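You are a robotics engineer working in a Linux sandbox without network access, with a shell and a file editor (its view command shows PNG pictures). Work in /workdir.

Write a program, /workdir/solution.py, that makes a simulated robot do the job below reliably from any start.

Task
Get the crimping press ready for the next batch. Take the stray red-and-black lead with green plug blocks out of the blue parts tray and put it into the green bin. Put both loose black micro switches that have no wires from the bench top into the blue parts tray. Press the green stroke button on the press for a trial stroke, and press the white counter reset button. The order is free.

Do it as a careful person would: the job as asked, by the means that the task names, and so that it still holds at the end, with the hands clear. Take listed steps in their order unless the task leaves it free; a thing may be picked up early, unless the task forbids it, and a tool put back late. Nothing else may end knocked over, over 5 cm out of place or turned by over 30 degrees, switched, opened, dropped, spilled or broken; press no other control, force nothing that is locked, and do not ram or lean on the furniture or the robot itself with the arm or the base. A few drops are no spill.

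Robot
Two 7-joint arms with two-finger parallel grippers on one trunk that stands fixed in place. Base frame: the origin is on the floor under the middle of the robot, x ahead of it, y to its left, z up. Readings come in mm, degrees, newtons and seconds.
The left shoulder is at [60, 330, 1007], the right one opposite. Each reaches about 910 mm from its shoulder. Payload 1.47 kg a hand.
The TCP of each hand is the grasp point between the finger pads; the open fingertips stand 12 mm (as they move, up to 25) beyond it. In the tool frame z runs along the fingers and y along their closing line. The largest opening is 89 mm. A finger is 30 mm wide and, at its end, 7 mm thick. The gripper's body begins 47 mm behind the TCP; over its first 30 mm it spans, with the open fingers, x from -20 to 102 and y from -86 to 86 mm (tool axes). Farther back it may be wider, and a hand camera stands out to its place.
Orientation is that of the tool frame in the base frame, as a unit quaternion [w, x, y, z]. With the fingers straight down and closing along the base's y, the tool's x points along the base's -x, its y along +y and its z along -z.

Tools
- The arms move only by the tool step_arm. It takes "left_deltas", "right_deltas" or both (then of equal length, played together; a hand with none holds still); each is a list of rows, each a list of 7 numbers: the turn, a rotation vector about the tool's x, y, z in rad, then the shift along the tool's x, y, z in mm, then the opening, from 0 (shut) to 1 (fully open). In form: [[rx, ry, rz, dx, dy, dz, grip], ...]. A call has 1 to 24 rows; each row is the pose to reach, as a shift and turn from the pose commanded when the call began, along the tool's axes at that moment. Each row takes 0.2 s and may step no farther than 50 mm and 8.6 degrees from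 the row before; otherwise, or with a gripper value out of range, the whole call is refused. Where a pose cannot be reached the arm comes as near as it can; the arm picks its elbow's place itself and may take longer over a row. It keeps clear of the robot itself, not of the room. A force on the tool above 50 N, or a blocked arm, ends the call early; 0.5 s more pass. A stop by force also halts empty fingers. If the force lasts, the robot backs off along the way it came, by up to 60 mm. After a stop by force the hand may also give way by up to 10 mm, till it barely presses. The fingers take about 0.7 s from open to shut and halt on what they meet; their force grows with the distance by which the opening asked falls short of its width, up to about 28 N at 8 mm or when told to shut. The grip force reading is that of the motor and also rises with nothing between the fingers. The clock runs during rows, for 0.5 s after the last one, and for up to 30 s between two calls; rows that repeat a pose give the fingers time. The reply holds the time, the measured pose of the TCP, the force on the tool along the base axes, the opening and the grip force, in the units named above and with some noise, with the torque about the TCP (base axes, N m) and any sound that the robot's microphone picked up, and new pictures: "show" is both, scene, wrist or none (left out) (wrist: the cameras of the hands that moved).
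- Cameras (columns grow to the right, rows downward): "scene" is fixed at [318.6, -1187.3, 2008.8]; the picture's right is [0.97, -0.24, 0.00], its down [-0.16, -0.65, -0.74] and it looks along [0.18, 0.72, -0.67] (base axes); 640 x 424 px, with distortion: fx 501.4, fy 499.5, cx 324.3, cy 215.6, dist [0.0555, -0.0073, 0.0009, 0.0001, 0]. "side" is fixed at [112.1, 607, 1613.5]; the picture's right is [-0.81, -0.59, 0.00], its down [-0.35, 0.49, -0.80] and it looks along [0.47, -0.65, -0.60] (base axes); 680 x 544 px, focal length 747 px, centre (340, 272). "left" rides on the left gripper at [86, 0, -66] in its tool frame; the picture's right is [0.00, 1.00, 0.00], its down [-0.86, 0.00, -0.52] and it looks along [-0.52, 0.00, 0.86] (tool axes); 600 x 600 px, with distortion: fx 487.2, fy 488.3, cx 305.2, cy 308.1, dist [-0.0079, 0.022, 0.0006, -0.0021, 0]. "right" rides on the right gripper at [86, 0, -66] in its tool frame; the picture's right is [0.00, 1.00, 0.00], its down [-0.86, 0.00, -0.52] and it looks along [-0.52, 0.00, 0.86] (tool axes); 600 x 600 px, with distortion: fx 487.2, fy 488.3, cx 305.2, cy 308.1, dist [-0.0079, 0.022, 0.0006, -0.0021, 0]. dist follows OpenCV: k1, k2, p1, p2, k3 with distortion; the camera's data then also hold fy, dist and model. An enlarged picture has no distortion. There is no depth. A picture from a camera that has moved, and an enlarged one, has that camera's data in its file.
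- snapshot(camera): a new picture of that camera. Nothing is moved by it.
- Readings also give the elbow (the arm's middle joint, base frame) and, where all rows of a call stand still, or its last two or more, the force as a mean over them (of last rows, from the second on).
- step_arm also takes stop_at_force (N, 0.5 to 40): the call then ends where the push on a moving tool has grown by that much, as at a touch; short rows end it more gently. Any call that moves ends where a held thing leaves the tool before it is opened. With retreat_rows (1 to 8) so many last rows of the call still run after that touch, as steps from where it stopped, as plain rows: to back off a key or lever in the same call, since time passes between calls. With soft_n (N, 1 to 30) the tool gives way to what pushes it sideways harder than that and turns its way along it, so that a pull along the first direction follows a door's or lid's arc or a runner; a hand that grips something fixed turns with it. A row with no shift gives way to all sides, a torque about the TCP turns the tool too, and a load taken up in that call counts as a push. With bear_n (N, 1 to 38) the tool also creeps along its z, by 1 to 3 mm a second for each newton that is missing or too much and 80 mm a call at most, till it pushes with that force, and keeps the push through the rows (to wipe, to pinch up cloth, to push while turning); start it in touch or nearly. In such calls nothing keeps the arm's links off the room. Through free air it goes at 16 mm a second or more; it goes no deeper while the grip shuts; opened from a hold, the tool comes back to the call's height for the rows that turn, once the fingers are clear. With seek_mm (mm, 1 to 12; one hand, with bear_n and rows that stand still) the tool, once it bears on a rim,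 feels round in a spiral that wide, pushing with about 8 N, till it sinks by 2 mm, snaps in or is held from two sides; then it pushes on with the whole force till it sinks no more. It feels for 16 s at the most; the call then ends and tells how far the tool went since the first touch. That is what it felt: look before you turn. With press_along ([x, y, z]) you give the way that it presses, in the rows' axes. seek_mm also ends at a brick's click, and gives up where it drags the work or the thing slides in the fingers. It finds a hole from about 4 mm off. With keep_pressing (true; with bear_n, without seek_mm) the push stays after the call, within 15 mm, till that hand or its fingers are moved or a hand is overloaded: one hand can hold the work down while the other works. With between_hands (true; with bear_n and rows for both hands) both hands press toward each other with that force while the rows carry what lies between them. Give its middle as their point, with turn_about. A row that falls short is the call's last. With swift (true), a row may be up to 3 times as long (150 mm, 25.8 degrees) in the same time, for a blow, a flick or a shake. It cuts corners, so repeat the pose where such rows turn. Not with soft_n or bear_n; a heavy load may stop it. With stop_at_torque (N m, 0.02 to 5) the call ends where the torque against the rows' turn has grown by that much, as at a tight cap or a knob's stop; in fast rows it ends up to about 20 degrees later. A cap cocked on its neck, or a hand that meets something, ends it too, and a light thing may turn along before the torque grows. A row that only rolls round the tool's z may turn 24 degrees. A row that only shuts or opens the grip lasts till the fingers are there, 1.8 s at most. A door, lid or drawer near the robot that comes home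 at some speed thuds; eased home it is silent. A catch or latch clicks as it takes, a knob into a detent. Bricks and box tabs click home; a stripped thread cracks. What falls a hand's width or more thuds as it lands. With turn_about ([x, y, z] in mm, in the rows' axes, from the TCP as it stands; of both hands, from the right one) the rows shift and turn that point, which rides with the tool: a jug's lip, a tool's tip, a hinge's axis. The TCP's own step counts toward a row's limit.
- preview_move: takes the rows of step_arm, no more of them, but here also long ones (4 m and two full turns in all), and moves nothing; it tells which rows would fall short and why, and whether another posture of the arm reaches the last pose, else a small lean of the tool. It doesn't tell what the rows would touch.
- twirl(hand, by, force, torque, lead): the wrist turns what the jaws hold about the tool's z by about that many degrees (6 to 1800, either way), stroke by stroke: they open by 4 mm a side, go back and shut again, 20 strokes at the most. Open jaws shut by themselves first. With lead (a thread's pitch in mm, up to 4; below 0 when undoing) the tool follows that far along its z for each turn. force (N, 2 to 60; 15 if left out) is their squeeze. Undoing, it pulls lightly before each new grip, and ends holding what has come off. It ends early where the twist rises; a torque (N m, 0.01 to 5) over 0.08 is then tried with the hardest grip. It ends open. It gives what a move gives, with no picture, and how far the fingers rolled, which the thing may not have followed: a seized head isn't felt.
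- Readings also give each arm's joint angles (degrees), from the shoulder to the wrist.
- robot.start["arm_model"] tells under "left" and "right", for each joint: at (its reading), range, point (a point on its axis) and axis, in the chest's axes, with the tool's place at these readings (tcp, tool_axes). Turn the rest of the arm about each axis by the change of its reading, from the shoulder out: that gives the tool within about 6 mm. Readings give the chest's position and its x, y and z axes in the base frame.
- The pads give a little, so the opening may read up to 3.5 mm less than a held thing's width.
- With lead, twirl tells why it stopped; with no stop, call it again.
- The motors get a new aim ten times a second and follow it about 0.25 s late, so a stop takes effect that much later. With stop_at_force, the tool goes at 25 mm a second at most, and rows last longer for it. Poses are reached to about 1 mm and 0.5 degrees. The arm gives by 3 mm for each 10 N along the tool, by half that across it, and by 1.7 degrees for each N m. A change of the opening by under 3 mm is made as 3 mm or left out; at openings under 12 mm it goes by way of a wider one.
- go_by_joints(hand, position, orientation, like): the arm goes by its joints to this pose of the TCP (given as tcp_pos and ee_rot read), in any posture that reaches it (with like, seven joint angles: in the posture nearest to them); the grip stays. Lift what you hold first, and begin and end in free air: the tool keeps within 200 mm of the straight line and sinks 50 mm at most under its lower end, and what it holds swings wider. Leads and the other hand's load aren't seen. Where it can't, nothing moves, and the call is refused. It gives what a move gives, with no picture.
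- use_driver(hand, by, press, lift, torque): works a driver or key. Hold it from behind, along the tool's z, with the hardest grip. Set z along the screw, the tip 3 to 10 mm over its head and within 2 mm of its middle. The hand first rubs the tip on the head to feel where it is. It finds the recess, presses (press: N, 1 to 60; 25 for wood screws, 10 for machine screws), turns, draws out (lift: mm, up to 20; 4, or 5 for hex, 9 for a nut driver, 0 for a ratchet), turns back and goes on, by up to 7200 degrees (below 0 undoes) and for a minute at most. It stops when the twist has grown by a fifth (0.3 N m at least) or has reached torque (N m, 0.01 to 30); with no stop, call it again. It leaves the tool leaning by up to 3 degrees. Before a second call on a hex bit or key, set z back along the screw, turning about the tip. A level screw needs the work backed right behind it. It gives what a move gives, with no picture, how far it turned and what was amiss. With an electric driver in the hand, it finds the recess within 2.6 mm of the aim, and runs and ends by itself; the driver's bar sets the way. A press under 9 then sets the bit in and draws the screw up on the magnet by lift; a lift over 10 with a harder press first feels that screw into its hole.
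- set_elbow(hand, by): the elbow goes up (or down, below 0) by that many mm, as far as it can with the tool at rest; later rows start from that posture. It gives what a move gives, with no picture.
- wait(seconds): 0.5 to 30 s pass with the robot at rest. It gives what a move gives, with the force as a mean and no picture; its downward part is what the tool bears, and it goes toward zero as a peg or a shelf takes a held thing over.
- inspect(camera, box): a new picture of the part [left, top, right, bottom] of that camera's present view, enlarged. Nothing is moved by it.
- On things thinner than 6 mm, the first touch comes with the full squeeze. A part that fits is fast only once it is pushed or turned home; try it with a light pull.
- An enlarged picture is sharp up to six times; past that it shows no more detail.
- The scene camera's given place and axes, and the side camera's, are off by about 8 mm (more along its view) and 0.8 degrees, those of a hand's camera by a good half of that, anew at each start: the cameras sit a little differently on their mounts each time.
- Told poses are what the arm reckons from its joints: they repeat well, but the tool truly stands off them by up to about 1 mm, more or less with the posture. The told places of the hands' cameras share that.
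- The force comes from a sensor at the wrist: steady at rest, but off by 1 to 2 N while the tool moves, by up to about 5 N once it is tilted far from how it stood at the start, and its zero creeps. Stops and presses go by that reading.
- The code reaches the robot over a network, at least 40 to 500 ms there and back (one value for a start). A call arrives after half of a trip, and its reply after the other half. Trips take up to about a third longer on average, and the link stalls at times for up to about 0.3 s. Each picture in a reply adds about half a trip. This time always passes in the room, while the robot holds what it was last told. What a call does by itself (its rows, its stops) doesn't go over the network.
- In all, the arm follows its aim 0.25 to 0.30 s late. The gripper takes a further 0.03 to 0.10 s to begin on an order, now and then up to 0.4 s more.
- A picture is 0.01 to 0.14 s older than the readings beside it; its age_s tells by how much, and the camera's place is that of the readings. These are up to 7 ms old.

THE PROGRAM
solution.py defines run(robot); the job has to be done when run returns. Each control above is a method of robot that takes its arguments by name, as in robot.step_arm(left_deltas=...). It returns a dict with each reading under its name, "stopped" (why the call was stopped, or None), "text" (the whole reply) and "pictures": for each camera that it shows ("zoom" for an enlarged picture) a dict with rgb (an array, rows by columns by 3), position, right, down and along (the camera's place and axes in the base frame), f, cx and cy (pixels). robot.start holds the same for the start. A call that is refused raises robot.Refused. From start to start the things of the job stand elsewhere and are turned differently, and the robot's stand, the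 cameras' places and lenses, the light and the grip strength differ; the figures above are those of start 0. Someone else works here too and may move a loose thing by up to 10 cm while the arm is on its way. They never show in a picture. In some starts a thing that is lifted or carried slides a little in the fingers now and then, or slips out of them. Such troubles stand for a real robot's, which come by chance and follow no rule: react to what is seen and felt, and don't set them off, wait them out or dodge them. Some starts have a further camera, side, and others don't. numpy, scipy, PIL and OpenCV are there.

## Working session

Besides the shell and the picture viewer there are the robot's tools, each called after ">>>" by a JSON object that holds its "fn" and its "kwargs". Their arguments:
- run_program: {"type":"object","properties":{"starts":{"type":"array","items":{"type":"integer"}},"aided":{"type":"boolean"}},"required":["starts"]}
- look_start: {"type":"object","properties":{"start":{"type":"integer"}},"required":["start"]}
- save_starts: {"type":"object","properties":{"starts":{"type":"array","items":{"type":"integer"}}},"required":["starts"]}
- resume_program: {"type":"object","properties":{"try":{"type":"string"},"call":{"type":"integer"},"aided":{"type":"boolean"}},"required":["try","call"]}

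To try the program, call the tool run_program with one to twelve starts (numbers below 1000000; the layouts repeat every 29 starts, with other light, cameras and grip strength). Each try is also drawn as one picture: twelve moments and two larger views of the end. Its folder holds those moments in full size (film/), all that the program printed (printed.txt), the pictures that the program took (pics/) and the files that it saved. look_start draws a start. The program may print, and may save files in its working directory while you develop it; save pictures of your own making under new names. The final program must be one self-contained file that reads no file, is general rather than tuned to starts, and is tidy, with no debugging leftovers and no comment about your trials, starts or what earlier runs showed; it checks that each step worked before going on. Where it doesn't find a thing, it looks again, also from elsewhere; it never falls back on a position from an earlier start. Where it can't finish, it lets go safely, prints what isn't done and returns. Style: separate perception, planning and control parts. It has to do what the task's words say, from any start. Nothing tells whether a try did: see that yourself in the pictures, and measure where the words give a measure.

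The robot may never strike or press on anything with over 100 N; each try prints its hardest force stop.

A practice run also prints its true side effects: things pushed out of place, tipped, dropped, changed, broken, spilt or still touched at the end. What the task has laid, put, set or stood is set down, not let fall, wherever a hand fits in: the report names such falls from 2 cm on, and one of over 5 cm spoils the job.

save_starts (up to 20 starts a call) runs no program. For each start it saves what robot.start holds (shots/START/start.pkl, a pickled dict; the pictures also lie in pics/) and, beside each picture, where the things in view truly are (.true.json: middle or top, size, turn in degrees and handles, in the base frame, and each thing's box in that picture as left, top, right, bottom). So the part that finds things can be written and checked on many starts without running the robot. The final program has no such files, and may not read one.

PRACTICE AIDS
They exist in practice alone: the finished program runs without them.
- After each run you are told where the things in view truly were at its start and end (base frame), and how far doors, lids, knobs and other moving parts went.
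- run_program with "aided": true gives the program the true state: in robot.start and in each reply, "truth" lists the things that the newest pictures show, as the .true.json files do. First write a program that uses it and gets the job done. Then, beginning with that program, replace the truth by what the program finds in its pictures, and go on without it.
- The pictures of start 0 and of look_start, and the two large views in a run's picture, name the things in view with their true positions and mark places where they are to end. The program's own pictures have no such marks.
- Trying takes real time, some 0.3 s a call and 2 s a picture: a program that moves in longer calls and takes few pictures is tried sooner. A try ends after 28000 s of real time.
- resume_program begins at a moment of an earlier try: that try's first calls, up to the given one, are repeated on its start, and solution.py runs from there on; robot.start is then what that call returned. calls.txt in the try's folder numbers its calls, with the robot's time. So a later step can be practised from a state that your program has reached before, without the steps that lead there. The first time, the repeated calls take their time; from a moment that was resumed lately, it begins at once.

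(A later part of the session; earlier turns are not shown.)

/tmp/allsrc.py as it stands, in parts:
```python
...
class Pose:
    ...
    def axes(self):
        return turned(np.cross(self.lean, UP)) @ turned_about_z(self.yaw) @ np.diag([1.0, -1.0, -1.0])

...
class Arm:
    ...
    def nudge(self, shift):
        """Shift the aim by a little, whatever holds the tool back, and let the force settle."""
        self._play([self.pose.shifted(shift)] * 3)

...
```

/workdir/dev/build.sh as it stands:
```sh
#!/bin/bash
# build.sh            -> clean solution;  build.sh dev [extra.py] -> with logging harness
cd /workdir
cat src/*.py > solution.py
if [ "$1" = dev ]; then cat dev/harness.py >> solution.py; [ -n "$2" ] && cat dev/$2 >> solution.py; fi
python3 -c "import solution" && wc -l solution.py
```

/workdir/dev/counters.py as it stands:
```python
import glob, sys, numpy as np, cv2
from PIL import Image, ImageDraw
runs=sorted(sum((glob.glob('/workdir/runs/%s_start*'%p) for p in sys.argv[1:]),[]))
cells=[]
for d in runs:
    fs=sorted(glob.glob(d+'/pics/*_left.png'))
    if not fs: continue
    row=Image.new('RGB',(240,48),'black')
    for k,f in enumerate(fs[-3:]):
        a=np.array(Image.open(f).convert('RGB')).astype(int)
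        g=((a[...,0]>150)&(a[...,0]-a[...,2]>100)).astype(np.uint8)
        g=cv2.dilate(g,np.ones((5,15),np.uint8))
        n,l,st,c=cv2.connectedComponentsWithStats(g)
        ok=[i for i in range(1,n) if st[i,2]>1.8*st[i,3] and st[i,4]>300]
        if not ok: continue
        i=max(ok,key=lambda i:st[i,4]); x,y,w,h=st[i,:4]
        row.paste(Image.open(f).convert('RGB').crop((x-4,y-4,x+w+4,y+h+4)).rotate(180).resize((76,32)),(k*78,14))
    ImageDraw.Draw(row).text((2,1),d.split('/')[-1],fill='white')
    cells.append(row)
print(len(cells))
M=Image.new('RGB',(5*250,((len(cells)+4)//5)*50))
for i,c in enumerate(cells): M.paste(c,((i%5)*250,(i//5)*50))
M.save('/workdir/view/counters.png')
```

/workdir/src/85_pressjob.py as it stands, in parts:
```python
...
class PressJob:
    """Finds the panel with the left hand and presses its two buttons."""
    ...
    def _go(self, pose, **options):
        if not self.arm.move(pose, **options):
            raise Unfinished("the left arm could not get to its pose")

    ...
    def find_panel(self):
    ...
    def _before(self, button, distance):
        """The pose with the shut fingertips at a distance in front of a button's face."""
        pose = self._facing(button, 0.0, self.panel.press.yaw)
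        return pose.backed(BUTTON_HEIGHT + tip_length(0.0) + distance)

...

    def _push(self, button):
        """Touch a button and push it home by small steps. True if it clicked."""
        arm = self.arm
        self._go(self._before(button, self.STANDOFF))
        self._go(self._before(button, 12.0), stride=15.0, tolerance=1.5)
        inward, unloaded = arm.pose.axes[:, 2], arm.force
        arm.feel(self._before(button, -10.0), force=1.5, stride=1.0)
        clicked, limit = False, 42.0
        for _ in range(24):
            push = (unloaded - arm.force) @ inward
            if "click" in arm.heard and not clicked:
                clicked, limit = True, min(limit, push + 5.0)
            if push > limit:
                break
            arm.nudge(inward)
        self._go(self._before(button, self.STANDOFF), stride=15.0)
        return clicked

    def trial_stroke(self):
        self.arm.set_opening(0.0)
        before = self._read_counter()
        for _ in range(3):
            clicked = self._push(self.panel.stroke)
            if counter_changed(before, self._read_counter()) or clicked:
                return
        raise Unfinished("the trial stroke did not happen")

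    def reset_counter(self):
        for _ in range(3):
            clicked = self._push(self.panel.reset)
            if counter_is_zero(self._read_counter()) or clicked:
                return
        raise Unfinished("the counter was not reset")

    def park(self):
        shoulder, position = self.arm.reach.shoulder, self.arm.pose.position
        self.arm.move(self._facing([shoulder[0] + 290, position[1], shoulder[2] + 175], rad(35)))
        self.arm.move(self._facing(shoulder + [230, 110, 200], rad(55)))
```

View /workdir/view/counters.png

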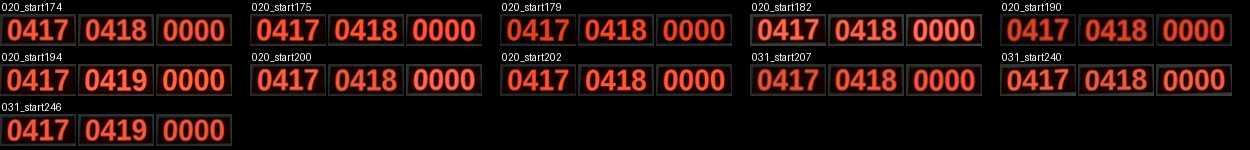

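```bash
cd /workdir && for d in 020_start194 031_start246 020_start174 020_start200 031_start207 031_start240 020_start175 020_start179 020_start182 020_start190 020_start202; do echo "=== $d"; awk '/locate_panel/{p=1} p{print} /counter_changed/{exit}' runs/$d/log.txt | sed -E 's/ y-?[0-9]+ l[0-9]+ m[0-9.]+ \[[^]]*\]//; s/ w[0-9.-]+ e \[[^]]*\]//' | grep -v look | sed -n '1p;5,$p' | cut -c1-120; done; cat runs/016*/printed.txt | cut -c1-220 | head -50
```

```text
=== 020_start194
> locate_panel 0.2s [ 608.7  196.9 1127.3] -0.1
  l t20 n3 [ 567.4  196.5 1126.9] F [-0.3  0.  -0.1]  
  l t24 n23 [ 581.6  196.9 1127.3] F [-1.7  0.1  0. ]  STOP
  l t25 n3 [ 582.3  197.1 1127.3] F [-2.2 -0.8  0.1]  
  l t27 n3 [ 583.   197.  1127.2] F [-2.6 -0.9  0.1]  
  l t28 n3 [ 584.1  197.1 1127.5] F [-3.3 -1.2  0. ] click 
  l t29 n3 [ 585.   197.1 1127.3] F [-4.9 -0.4  0. ]  
  l t30 n3 [ 585.1  197.1 1127.3] F [-7.2  0.1  0. ]  
  l t32 n3 [ 585.1  197.1 1127.3] F [-9.3  0.   0.2]  
  l t33 n4 [ 537.4  197.  1127.2] F [-0.2 -0.1  0. ]  
  l t34 n1 [ 499.3  196.7 1132.7] F [-0.2  0.  -0.2]  
> counter_changed 0.0s True
=== 031_start246
> locate_panel 0.2s [ 608.6  198.1 1127.8] 0.3
  l t19 n3 [ 567.9  197.3 1127.9] F [ 0.1 -0.7 -0.5]  
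  l t23 n22 [ 581.7  197.8 1127.4] F [-1.  -1.  -0.5]  STOP
  l t24 n3 [ 582.6  198.3 1127.4] F [-1.3 -1.4 -0.4]  
  l t26 n3 [ 583.8  198.1 1127.5] F [-1.8  0.2 -0.3] click 
  l t27 n3 [ 584.2  198.  1127.4] F [-2.1  0.6 -0.3]  
  l t28 n3 [ 584.9  198.  1127.7] F [-3.9  0.4 -0.4]  
  l t29 n3 [ 585.   198.  1127.7] F [-6.1  0.9 -0.2]  
  l t30 n3 [ 585.1  198.  1127.7] F [-8.8  1.8  0.2]  
  l t32 n4 [ 536.8  197.2 1128.3] F [-0.1 -0.8 -0.6]  
  l t32 n1 [ 499.7  197.9 1132.9] F [-0.4 -0.8 -0.3]  
> counter_changed 0.0s True
=== 020_start174
> locate_panel 0.2s [ 609.6  196.8 1128.2] -0.4
  l t24 n3 [ 568.5  197.6 1128.8] F [-1.2 -1.2  0.5]  
  l t28 n22 [ 580.9  196.6 1128.7] F [-2.8 -1.   0.8]  STOP
  l t29 n3 [ 581.7  196.8 1128.6] F [-3.4 -0.9  0.5]  
  l t30 n3 [ 582.3  196.7 1128.5] F [-4.1 -0.6  0.3]  
  l t32 n3 [ 582.7  196.7 1128.5] F [-4.5 -0.7  0.2]  
  l t33 n3 [ 584.1  196.9 1128.6] F [-5.7 -0.7  0.7] click 
  l t35 n3 [ 584.7  197.1 1128.4] F [-6.2  0.1  0.5]  
  l t36 n3 [ 585.   197.1 1128.4] F [-7.4  0.2  0.6]  
  l t38 n3 [ 585.   197.1 1128.4] F [-9.4 -0.5  0.6]  
  l t39 n3 [ 585.1  197.1 1128.4] F [-11.7   0.7   1.1]  
  l t41 n4 [ 539.3  197.  1127.2] F [-1.6 -0.7 -0.3]  
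  l t42 n1 [ 499.4  197.5 1134.1] F [-1.8 -1.   0.8]  
> counter_changed 0.0s True
=== 020_start200
> locate_panel 0.2s [ 660.5  149.5 1125.2] 0.8
  l t23 n3 [ 619.2  148.4 1125.3] F [-0.1  0.1 -1.5]  
  l t27 n23 [ 632.4  149.1 1125. ] F [-1.1 -0.1 -1.4] click STOP
  l t29 n3 [ 632.9  149.  1125. ] F [-1.7  0.7 -1.3]  
  l t30 n3 [ 633.4  149.  1124.9] F [-1.8 -0.8 -1.4]  
  l t31 n3 [ 634.8  149.1 1125.1] F [-3.  -0.8 -1.2]  
  l t33 n3 [ 634.8  149.1 1125.1] F [-4.  -1.  -1.6]  
  l t34 n3 [ 634.9  149.1 1125.1] F [-6.6 -0.1 -1.4]  
  l t35 n4 [ 588.6  149.3 1124.6] F [ 0.1 -0.3 -0.9]  
  l t36 n1 [ 551.4  147.4 1130.8] F [-0.3  0.  -1.3]  
> counter_changed 0.0s True
=== 031_start207
> locate_panel 0.2s [ 559.9  196.  1125.7] 0.4
  l t20 n3 [ 518.4  195.7 1125.5] F [-0.1 -0.1 -0.2]  
  l t24 n23 [ 530.7  195.5 1125.7] F [-0.5  0.1  0. ]  STOP
  l t25 n3 [ 531.9  195.3 1125.4] F [-0.9  0.2  0. ]  
  l t26 n3 [ 532.8  195.2 1125.7] F [-1.9  0.4  0.2]  
  l t27 n3 [ 533.7  195.2 1125.6] F [-2.3  0.4  0.1] click 
  l t28 n3 [ 534.9  195.4 1125.7] F [-2.9  0.5  0. ]  
  l t30 n3 [ 534.8  195.4 1125.7] F [-2.9  0.5 -0.1]  
  l t31 n3 [ 535.1  195.4 1125.7] F [-5.3  1.1  0.4]  
  l t32 n3 [ 535.2  195.5 1125.7] F [-8.1  0.4  0.5]  
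  l t33 n4 [ 489.   195.9 1125.9] F [0.1 0.2 0. ]  
  l t34 n1 [ 450.3  195.1 1130.4] F [-0.3  0.1  0.1]  
> counter_changed 0.0s True
=== 031_start240
> locate_panel 0.2s [ 562.2  248.5 1127.7] 1.3
  l t23 n3 [ 521.2  247.8 1127.7] F [ 0.1 -4.6  1. ]  
  l t27 n22 [ 532.   247.7 1127.6] F [-1.4 -4.3  1.1] click STOP
  l t28 n3 [ 532.9  247.7 1127.6] F [-1.6 -4.   1.2]  
  l t30 n3 [ 533.5  247.7 1127.5] F [-2.1 -3.9  1.1] click 
  l t31 n3 [ 535.1  247.7 1127.7] F [-2.7 -5.6  1.4]  
  l t32 n3 [ 535.1  247.7 1127.7] F [-2.6 -5.7  1.3]  
  l t34 n3 [ 535.4  247.7 1127.7] F [-5.1 -4.9  1.5]  
  l t35 n3 [ 535.5  247.7 1127.6] F [-8.5 -4.   1.8]  
  l t37 n4 [ 490.7  247.4 1128. ] F [-0.2 -4.8  1.1]  
  l t38 n1 [ 453.4  245.8 1132.6] F [-0.3 -4.4  1.1]  
> counter_changed 0.0s True
=== 020_start175
> locate_panel 0.2s [ 608.3  247.2 1131.3] -0.5
  l t26 n3 [ 566.5  247.1 1131.3] F [ 3.5  0.2 -2. ]  
  l t30 n23 [ 582.   247.5 1131.5] F [ 2.1  0.4 -1.6]  STOP
  l t32 n3 [ 582.5  247.6 1131.6] F [ 1.5  0.5 -1.8]  
  l t34 n3 [ 583.5  247.5 1131.5] F [ 1.2  0.7 -2. ] click 
  l t35 n3 [ 584.3  247.5 1131.5] F [ 0.5  1.1 -2. ]  
  l t37 n3 [ 584.8  247.5 1131.5] F [-0.8  1.4 -2. ]  
  l t38 n3 [ 584.8  247.5 1131.5] F [-2.1  1.9 -1.8]  
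  l t40 n3 [ 585.1  247.7 1131.6] F [-4.4  2.8 -1.6]  
  l t42 n4 [ 536.6  247.5 1131.1] F [ 4.   0.  -1.7]  
  l t43 n1 [ 499.7  248.4 1136.2] F [ 3.3  0.  -1.8]  
> counter_changed 0.0s True
=== 020_start179
> locate_panel 0.2s [ 609.4  396.7 1129.9] -0.1
  l t32 n3 [ 567.6  396.9 1129.8] F [0.1 0.1 1.3]  
  l t36 n23 [ 581.9  397.2 1130. ] F [-1.4  0.5  1.5] click STOP
  l t38 n3 [ 582.7  397.2 1129.8] F [-1.9  1.3  1.6]  
  l t39 n3 [ 582.9  397.  1129.8] F [-1.9 -0.3  1.6]  
  l t41 n3 [ 584.4  396.7 1129.8] F [-2.9  0.3  1.4] click 
  l t42 n3 [ 585.1  396.8 1129.7] F [-4.8  0.6  1.4]  
  l t44 n3 [ 585.1  396.8 1129.7] F [-6.5  1.   1.5]  
  l t45 n4 [ 536.9  396.8 1130. ] F [0.3 0.  1.8]  
  l t46 n1 [ 500.7  396.6 1134.8] F [ 0.3 -0.2  1.6]  
> counter_changed 0.0s True
=== 020_start182
> locate_panel 0.2s [ 559.1  249.3 1129.2] 0.4
  l t23 n3 [ 517.8  250.  1129. ] F [-0.4  0.9 -0.1]  
  l t27 n23 [ 531.5  248.9 1129.5] F [-1.4  1.4  0. ]  STOP
  l t29 n3 [ 532.   248.9 1129.5] F [-1.8  1.  -0.1]  
  l t30 n3 [ 533.2  249.  1129.4] F [-2.4  0.5  0.1] click 
  l t32 n3 [ 533.5  249.  1129.4] F [-2.9  0.8  0. ]  
  l t33 n3 [ 534.4  248.9 1129.4] F [-3.8  0.5 -0.2]  
  l t35 n3 [ 534.8  248.9 1129.4] F [-5.   0.6  0.2]  
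  l t36 n3 [ 534.9  248.9 1129.4] F [-8.8  1.5  0.6]  
  l t38 n4 [ 487.8  249.6 1129.7] F [0.1 0.7 0. ]  
  l t39 n1 [ 449.4  248.4 1133.9] F [ 0.1  1.1 -0.2]  
> counter_changed 0.0s True
=== 020_start190
> locate_panel 0.2s [ 608.3  397.4 1127.9] 0.4
  l t27 n3 [ 566.5  397.4 1128. ] F [-2.4  2.1  1.3]  
  l t31 n23 [ 582.   397.9 1128.4] F [-3.6  2.3  1.1]  STOP
  l t32 n3 [ 582.5  397.9 1128.4] F [-3.9  1.6  1.2]  
  l t34 n3 [ 583.6  398.  1128.5] F [-4.3  2.6  1.1] click 
  l t35 n3 [ 585.1  398.1 1128.6] F [-5.1  3.2  1. ]  
  l t36 n3 [ 585.1  398.1 1128.6] F [-5.2  3.   1.1]  
  l t38 n3 [ 585.2  398.1 1128.6] F [-8.7  3.6  1.2]  
  l t39 n3 [ 585.3  398.1 1128.6] F [-11.    3.9   1.1]  
  l t40 n4 [ 536.9  397.2 1127.7] F [-2.3  2.2  1.2]  
  l t41 n1 [ 498.4  396.3 1132. ] F [-2.6  2.8  1.1]  
> counter_changed 0.0s True
=== 020_start202
> locate_panel 0.2s [ 609.2  196.2 1128.7] -0.4
  l t23 n3 [ 568.2  195.7 1128.2] F [ 0.3  1.  -0.7]  
  l t27 n22 [ 581.3  196.5 1129.6] F [-1.1  1.  -0.7]  STOP
  l t28 n3 [ 581.8  196.4 1129.6] F [-1.5  1.6 -0.8]  
  l t30 n3 [ 583.   196.7 1129.9] F [-2.6  1.3 -1. ]  
  l t31 n3 [ 583.8  196.6 1129.9] F [-3.4  1.5 -0.8] click 
  l t32 n3 [ 583.8  196.6 1129.9] F [-3.4  1.6 -0.8]  
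  l t34 n3 [ 584.8  196.4 1129.8] F [-4.3  1.6 -0.5]  
  l t35 n3 [ 584.9  196.4 1129.8] F [-8.1  2.7 -0.1]  
  l t37 n3 [ 584.9  196.4 1129.8] F [-8.1  2.6 -0.1]  
  l t38 n3 [ 585.   196.3 1129.8] F [-10.9   3.3   0.3]  
  l t40 n4 [ 539.5  197.1 1128.2] F [ 0.3  1.  -0.5]  
  l t40 n1 [ 500.3  196.8 1133.3] F [-0.1  0.7 -0.8]  
> counter_changed 0.0s True
quick 23.2 click [-5.6  0.6  0.6] [{'name': 'press ram', 'centre': [619.0, 287.0, 939.0], 'moves': 'slides', 'axis': [0.0, 0.0, -1.0], 'now': 4.8, 'shut_open': [0.0, 30.0]}]
   None [{'name': 'press ram', 'centre': [619.0, 287.0, 944.0], 'moves': 'slides', 'axis': [0.0, 0.0, -1.0], 'now': 0.0, 'shut_open': [0.0, 30.0]}]
   None [{'name': 'press ram', 'centre': [619.0, 287.0, 944.0], 'moves': 'slides', 'axis': [0.0, 0.0, -1.0], 'now': 0.0, 'shut_open': [0.0, 30.0]}]
   None [{'name': 'press ram', 'centre': [619.0, 287.0, 944.0], 'moves': 'slides', 'axis': [0.0, 0.0, -1.0], 'now': 0.0, 'shut_open': [0.0, 30.0]}]
   None [{'name': 'press ram', 'centre': [619.0, 287.0, 944.0], 'moves': 'slides', 'axis': [0.0, 0.0, -1.0], 'now': 0.0, 'shut_open': [0.0, 30.0]}]
   None [{'name': 'press ram', 'centre': [619.0, 287.0, 944.0], 'moves': 'slides', 'axis': [0.0, 0.0, -1.0], 'now': 0.0, 'shut_open': [0.0, 30.0]}]
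   None [{'name': 'press ram', 'centre': [619.0, 287.0, 944.0], 'moves': 'slides', 'axis': [0.0, 0.0, -1.0], 'now': 0.0, 'shut_open': [0.0, 30.0]}]
  released None [{'name': 'press ram', 'centre': [619.0, 287.0, 944.0], 'moves': 'slides', 'axis': [0.0, 0.0, -1.0], 'now': 0.0, 'shut_open': [0.0, 30.0]}]
  released None [{'name': 'press ram', 'centre': [619.0, 287.0, 944.0], 'moves': 'slides', 'axis': [0.0, 0.0, -1.0], 'now': 0.0, 'shut_open': [0.0, 30.0]}]
stepwise 30.5  [-0.2 -0.1  0.5] [{'name': 'press ram', 'centre': [619.0, 287.0, 944.0], 'moves': 'slides', 'axis': [0.0, 0.0, -1.0], 'now': 0.0, 'shut_open': [0.0, 30.0]}]
stepwise 31.5  [-0.3  0.2  0.2] [{'name': 'press ram', 'centre': [619.0, 287.0, 944.0], 'moves': 'slides', 'axis': [0.0, 0.0, -1.0], 'now': 0.0, 'shut_open': [0.0, 30.0]}]
stepwise 32.6  [0.  0.2 0.4] [{'name': 'press ram', 'centre': [619.0, 287.0, 944.0], 'moves': 'slides', 'axis': [0.0, 0.0, -1.0], 'now': 0.0, 'shut_open': [0.0, 30.0]}]
stepwise 33.6  [0.  0.  0.3] [{'name': 'press ram', 'centre': [619.0, 287.0, 944.0], 'moves': 'slides', 'axis': [0.0, 0.0, -1.0], 'now': 0.0, 'shut_open': [0.0, 30.0]}]
stepwise 34.6  [0.  0.3 0.6] [{'name': 'press ram', 'centre': [619.0, 287.0, 944.0], 'moves': 'slides', 'axis': [0.0, 0.0, -1.0], 'now': 0.0, 'shut_open': [0.0, 30.0]}]
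stepwise 35.7  [0.2 0.1 0.4] [{'name': 'press ram', 'centre': [619.0, 287.0, 944.0], 'moves': 'slides', 'axis': [0.0, 0.0, -1.0], 'now': 0.0, 'shut_open': [0.0, 30.0]}]
stepwise 36.7  [0.2 0.2 0.3] [{'name': 'press ram', 'centre': [619.0, 287.0, 944.0], 'moves': 'slides', 'axis': [0.0, 0.0, -1.0], 'now': 0.0, 'shut_open': [0.0, 30.0]}]
stepwise 37.8  [-0.7 -0.4  0.5] [{'name': 'press ram', 'centre': [619.0, 287.0, 944.0], 'moves': 'slides', 'axis': [0.0, 0.0, -1.0], 'now': 0.0, 'shut_open': [0.0, 30.0]}]
stepwise 38.8  [-1.6  1.1  0.4] [{'name': 'press ram', 'centre': [619.0, 287.0, 920.0], 'moves': 'slides', 'axis': [0.0, 0.0, -1.0], 'now': 23.9, 'shut_open': [0.0, 30.0]}]
stepwise 39.9  [-1.7  1.   0.5] [{'name': 'press ram', 'centre': [619.0, 287.0, 944.0], 'moves': 'slides', 'axis': [0.0, 0.0, -1.0], 'now': 0.0, 'shut_open': [0.0, 30.0]}]
stepwise 40.9 click [-2.2 -0.5  0.6] [{'name': 'press ram', 'centre': [619.0, 287.0, 944.0], 'moves': 'slides', 'axis': [0.0, 0.0, -1.0], 'now': 0.0, 'shut_open': [0.0, 30.0]}]
stepwise 41.9  [-2.5 -1.   0.5] [{'name': 'press ram', 'centre': [619.0, 287.0, 944.0], 'moves': 'slides', 'axis': [0.0, 0.0, -1.0], 'now': 0.0, 'shut_open': [0.0, 30.0]}]
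stepwise 43.0  [-6.4  0.1  0.7] [{'name': 'press ram', 'centre': [619.0, 287.0, 944.0], 'moves': 'slides', 'axis': [0.0, 0.0, -1.0], 'now': 0.0, 'shut_open': [0.0, 30.0]}]
  released None [{'name': 'press ram', 'centre': [619.0, 287.0, 944.0], 'moves': 'slides', 'axis': [0.0, 0.0, -1.0], 'now': 0.0, 'shut_open': [0.0, 30.0]}]
  released None [{'name': 'press ram', 'centre': [619.0, 287.0, 944.0], 'moves': 'slides', 'axis': [0.0, 0.0, -1.0], 'now': 0.0, 'shut_open': [0.0, 30.0]}]
```

```bash
cd /workdir && python - <<'E'
p='src/85_pressjob.py'
s=open(p).read()
old=s[s.index('    def _push(self, button):'):s.index('    def trial_stroke(self):')]
new='''    def _push(self, button):
        """Push a button home by small steps, reading the force after each. True if it clicked.
        A guarded move would give way after its touch, and so press the button twice."""
        arm = self.arm
        self._go(self._before(button, self.STANDOFF))
        self._go(self._before(button, 10.0), stride=15.0, tolerance=1.0)
        inward, unloaded = arm.pose.axes[:, 2], arm.force
        clicked, limit = False, 42.0
        for _ in range(24):
            arm.nudge(1.5 * inward)
            push = (unloaded - arm.force) @ inward
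            if "click" in arm.heard and not clicked:
                clicked, limit = True, min(limit, push + 5.0)
            if push > limit:
                break
        self._go(self._before(button, self.STANDOFF), stride=15.0)
        return clicked

'''
open(p,'w').write(s.replace(old,new))
E
cat > dev/x11.py <<'E'

# ---- experiment: the buttons alone ----
def run(robot):
    job = PressJob(robot); job.find_panel(); job.trial_stroke(); job.reset_counter(); job.park()
E
dev/build.sh dev x11.py
```

```text
2015 solution.py
```

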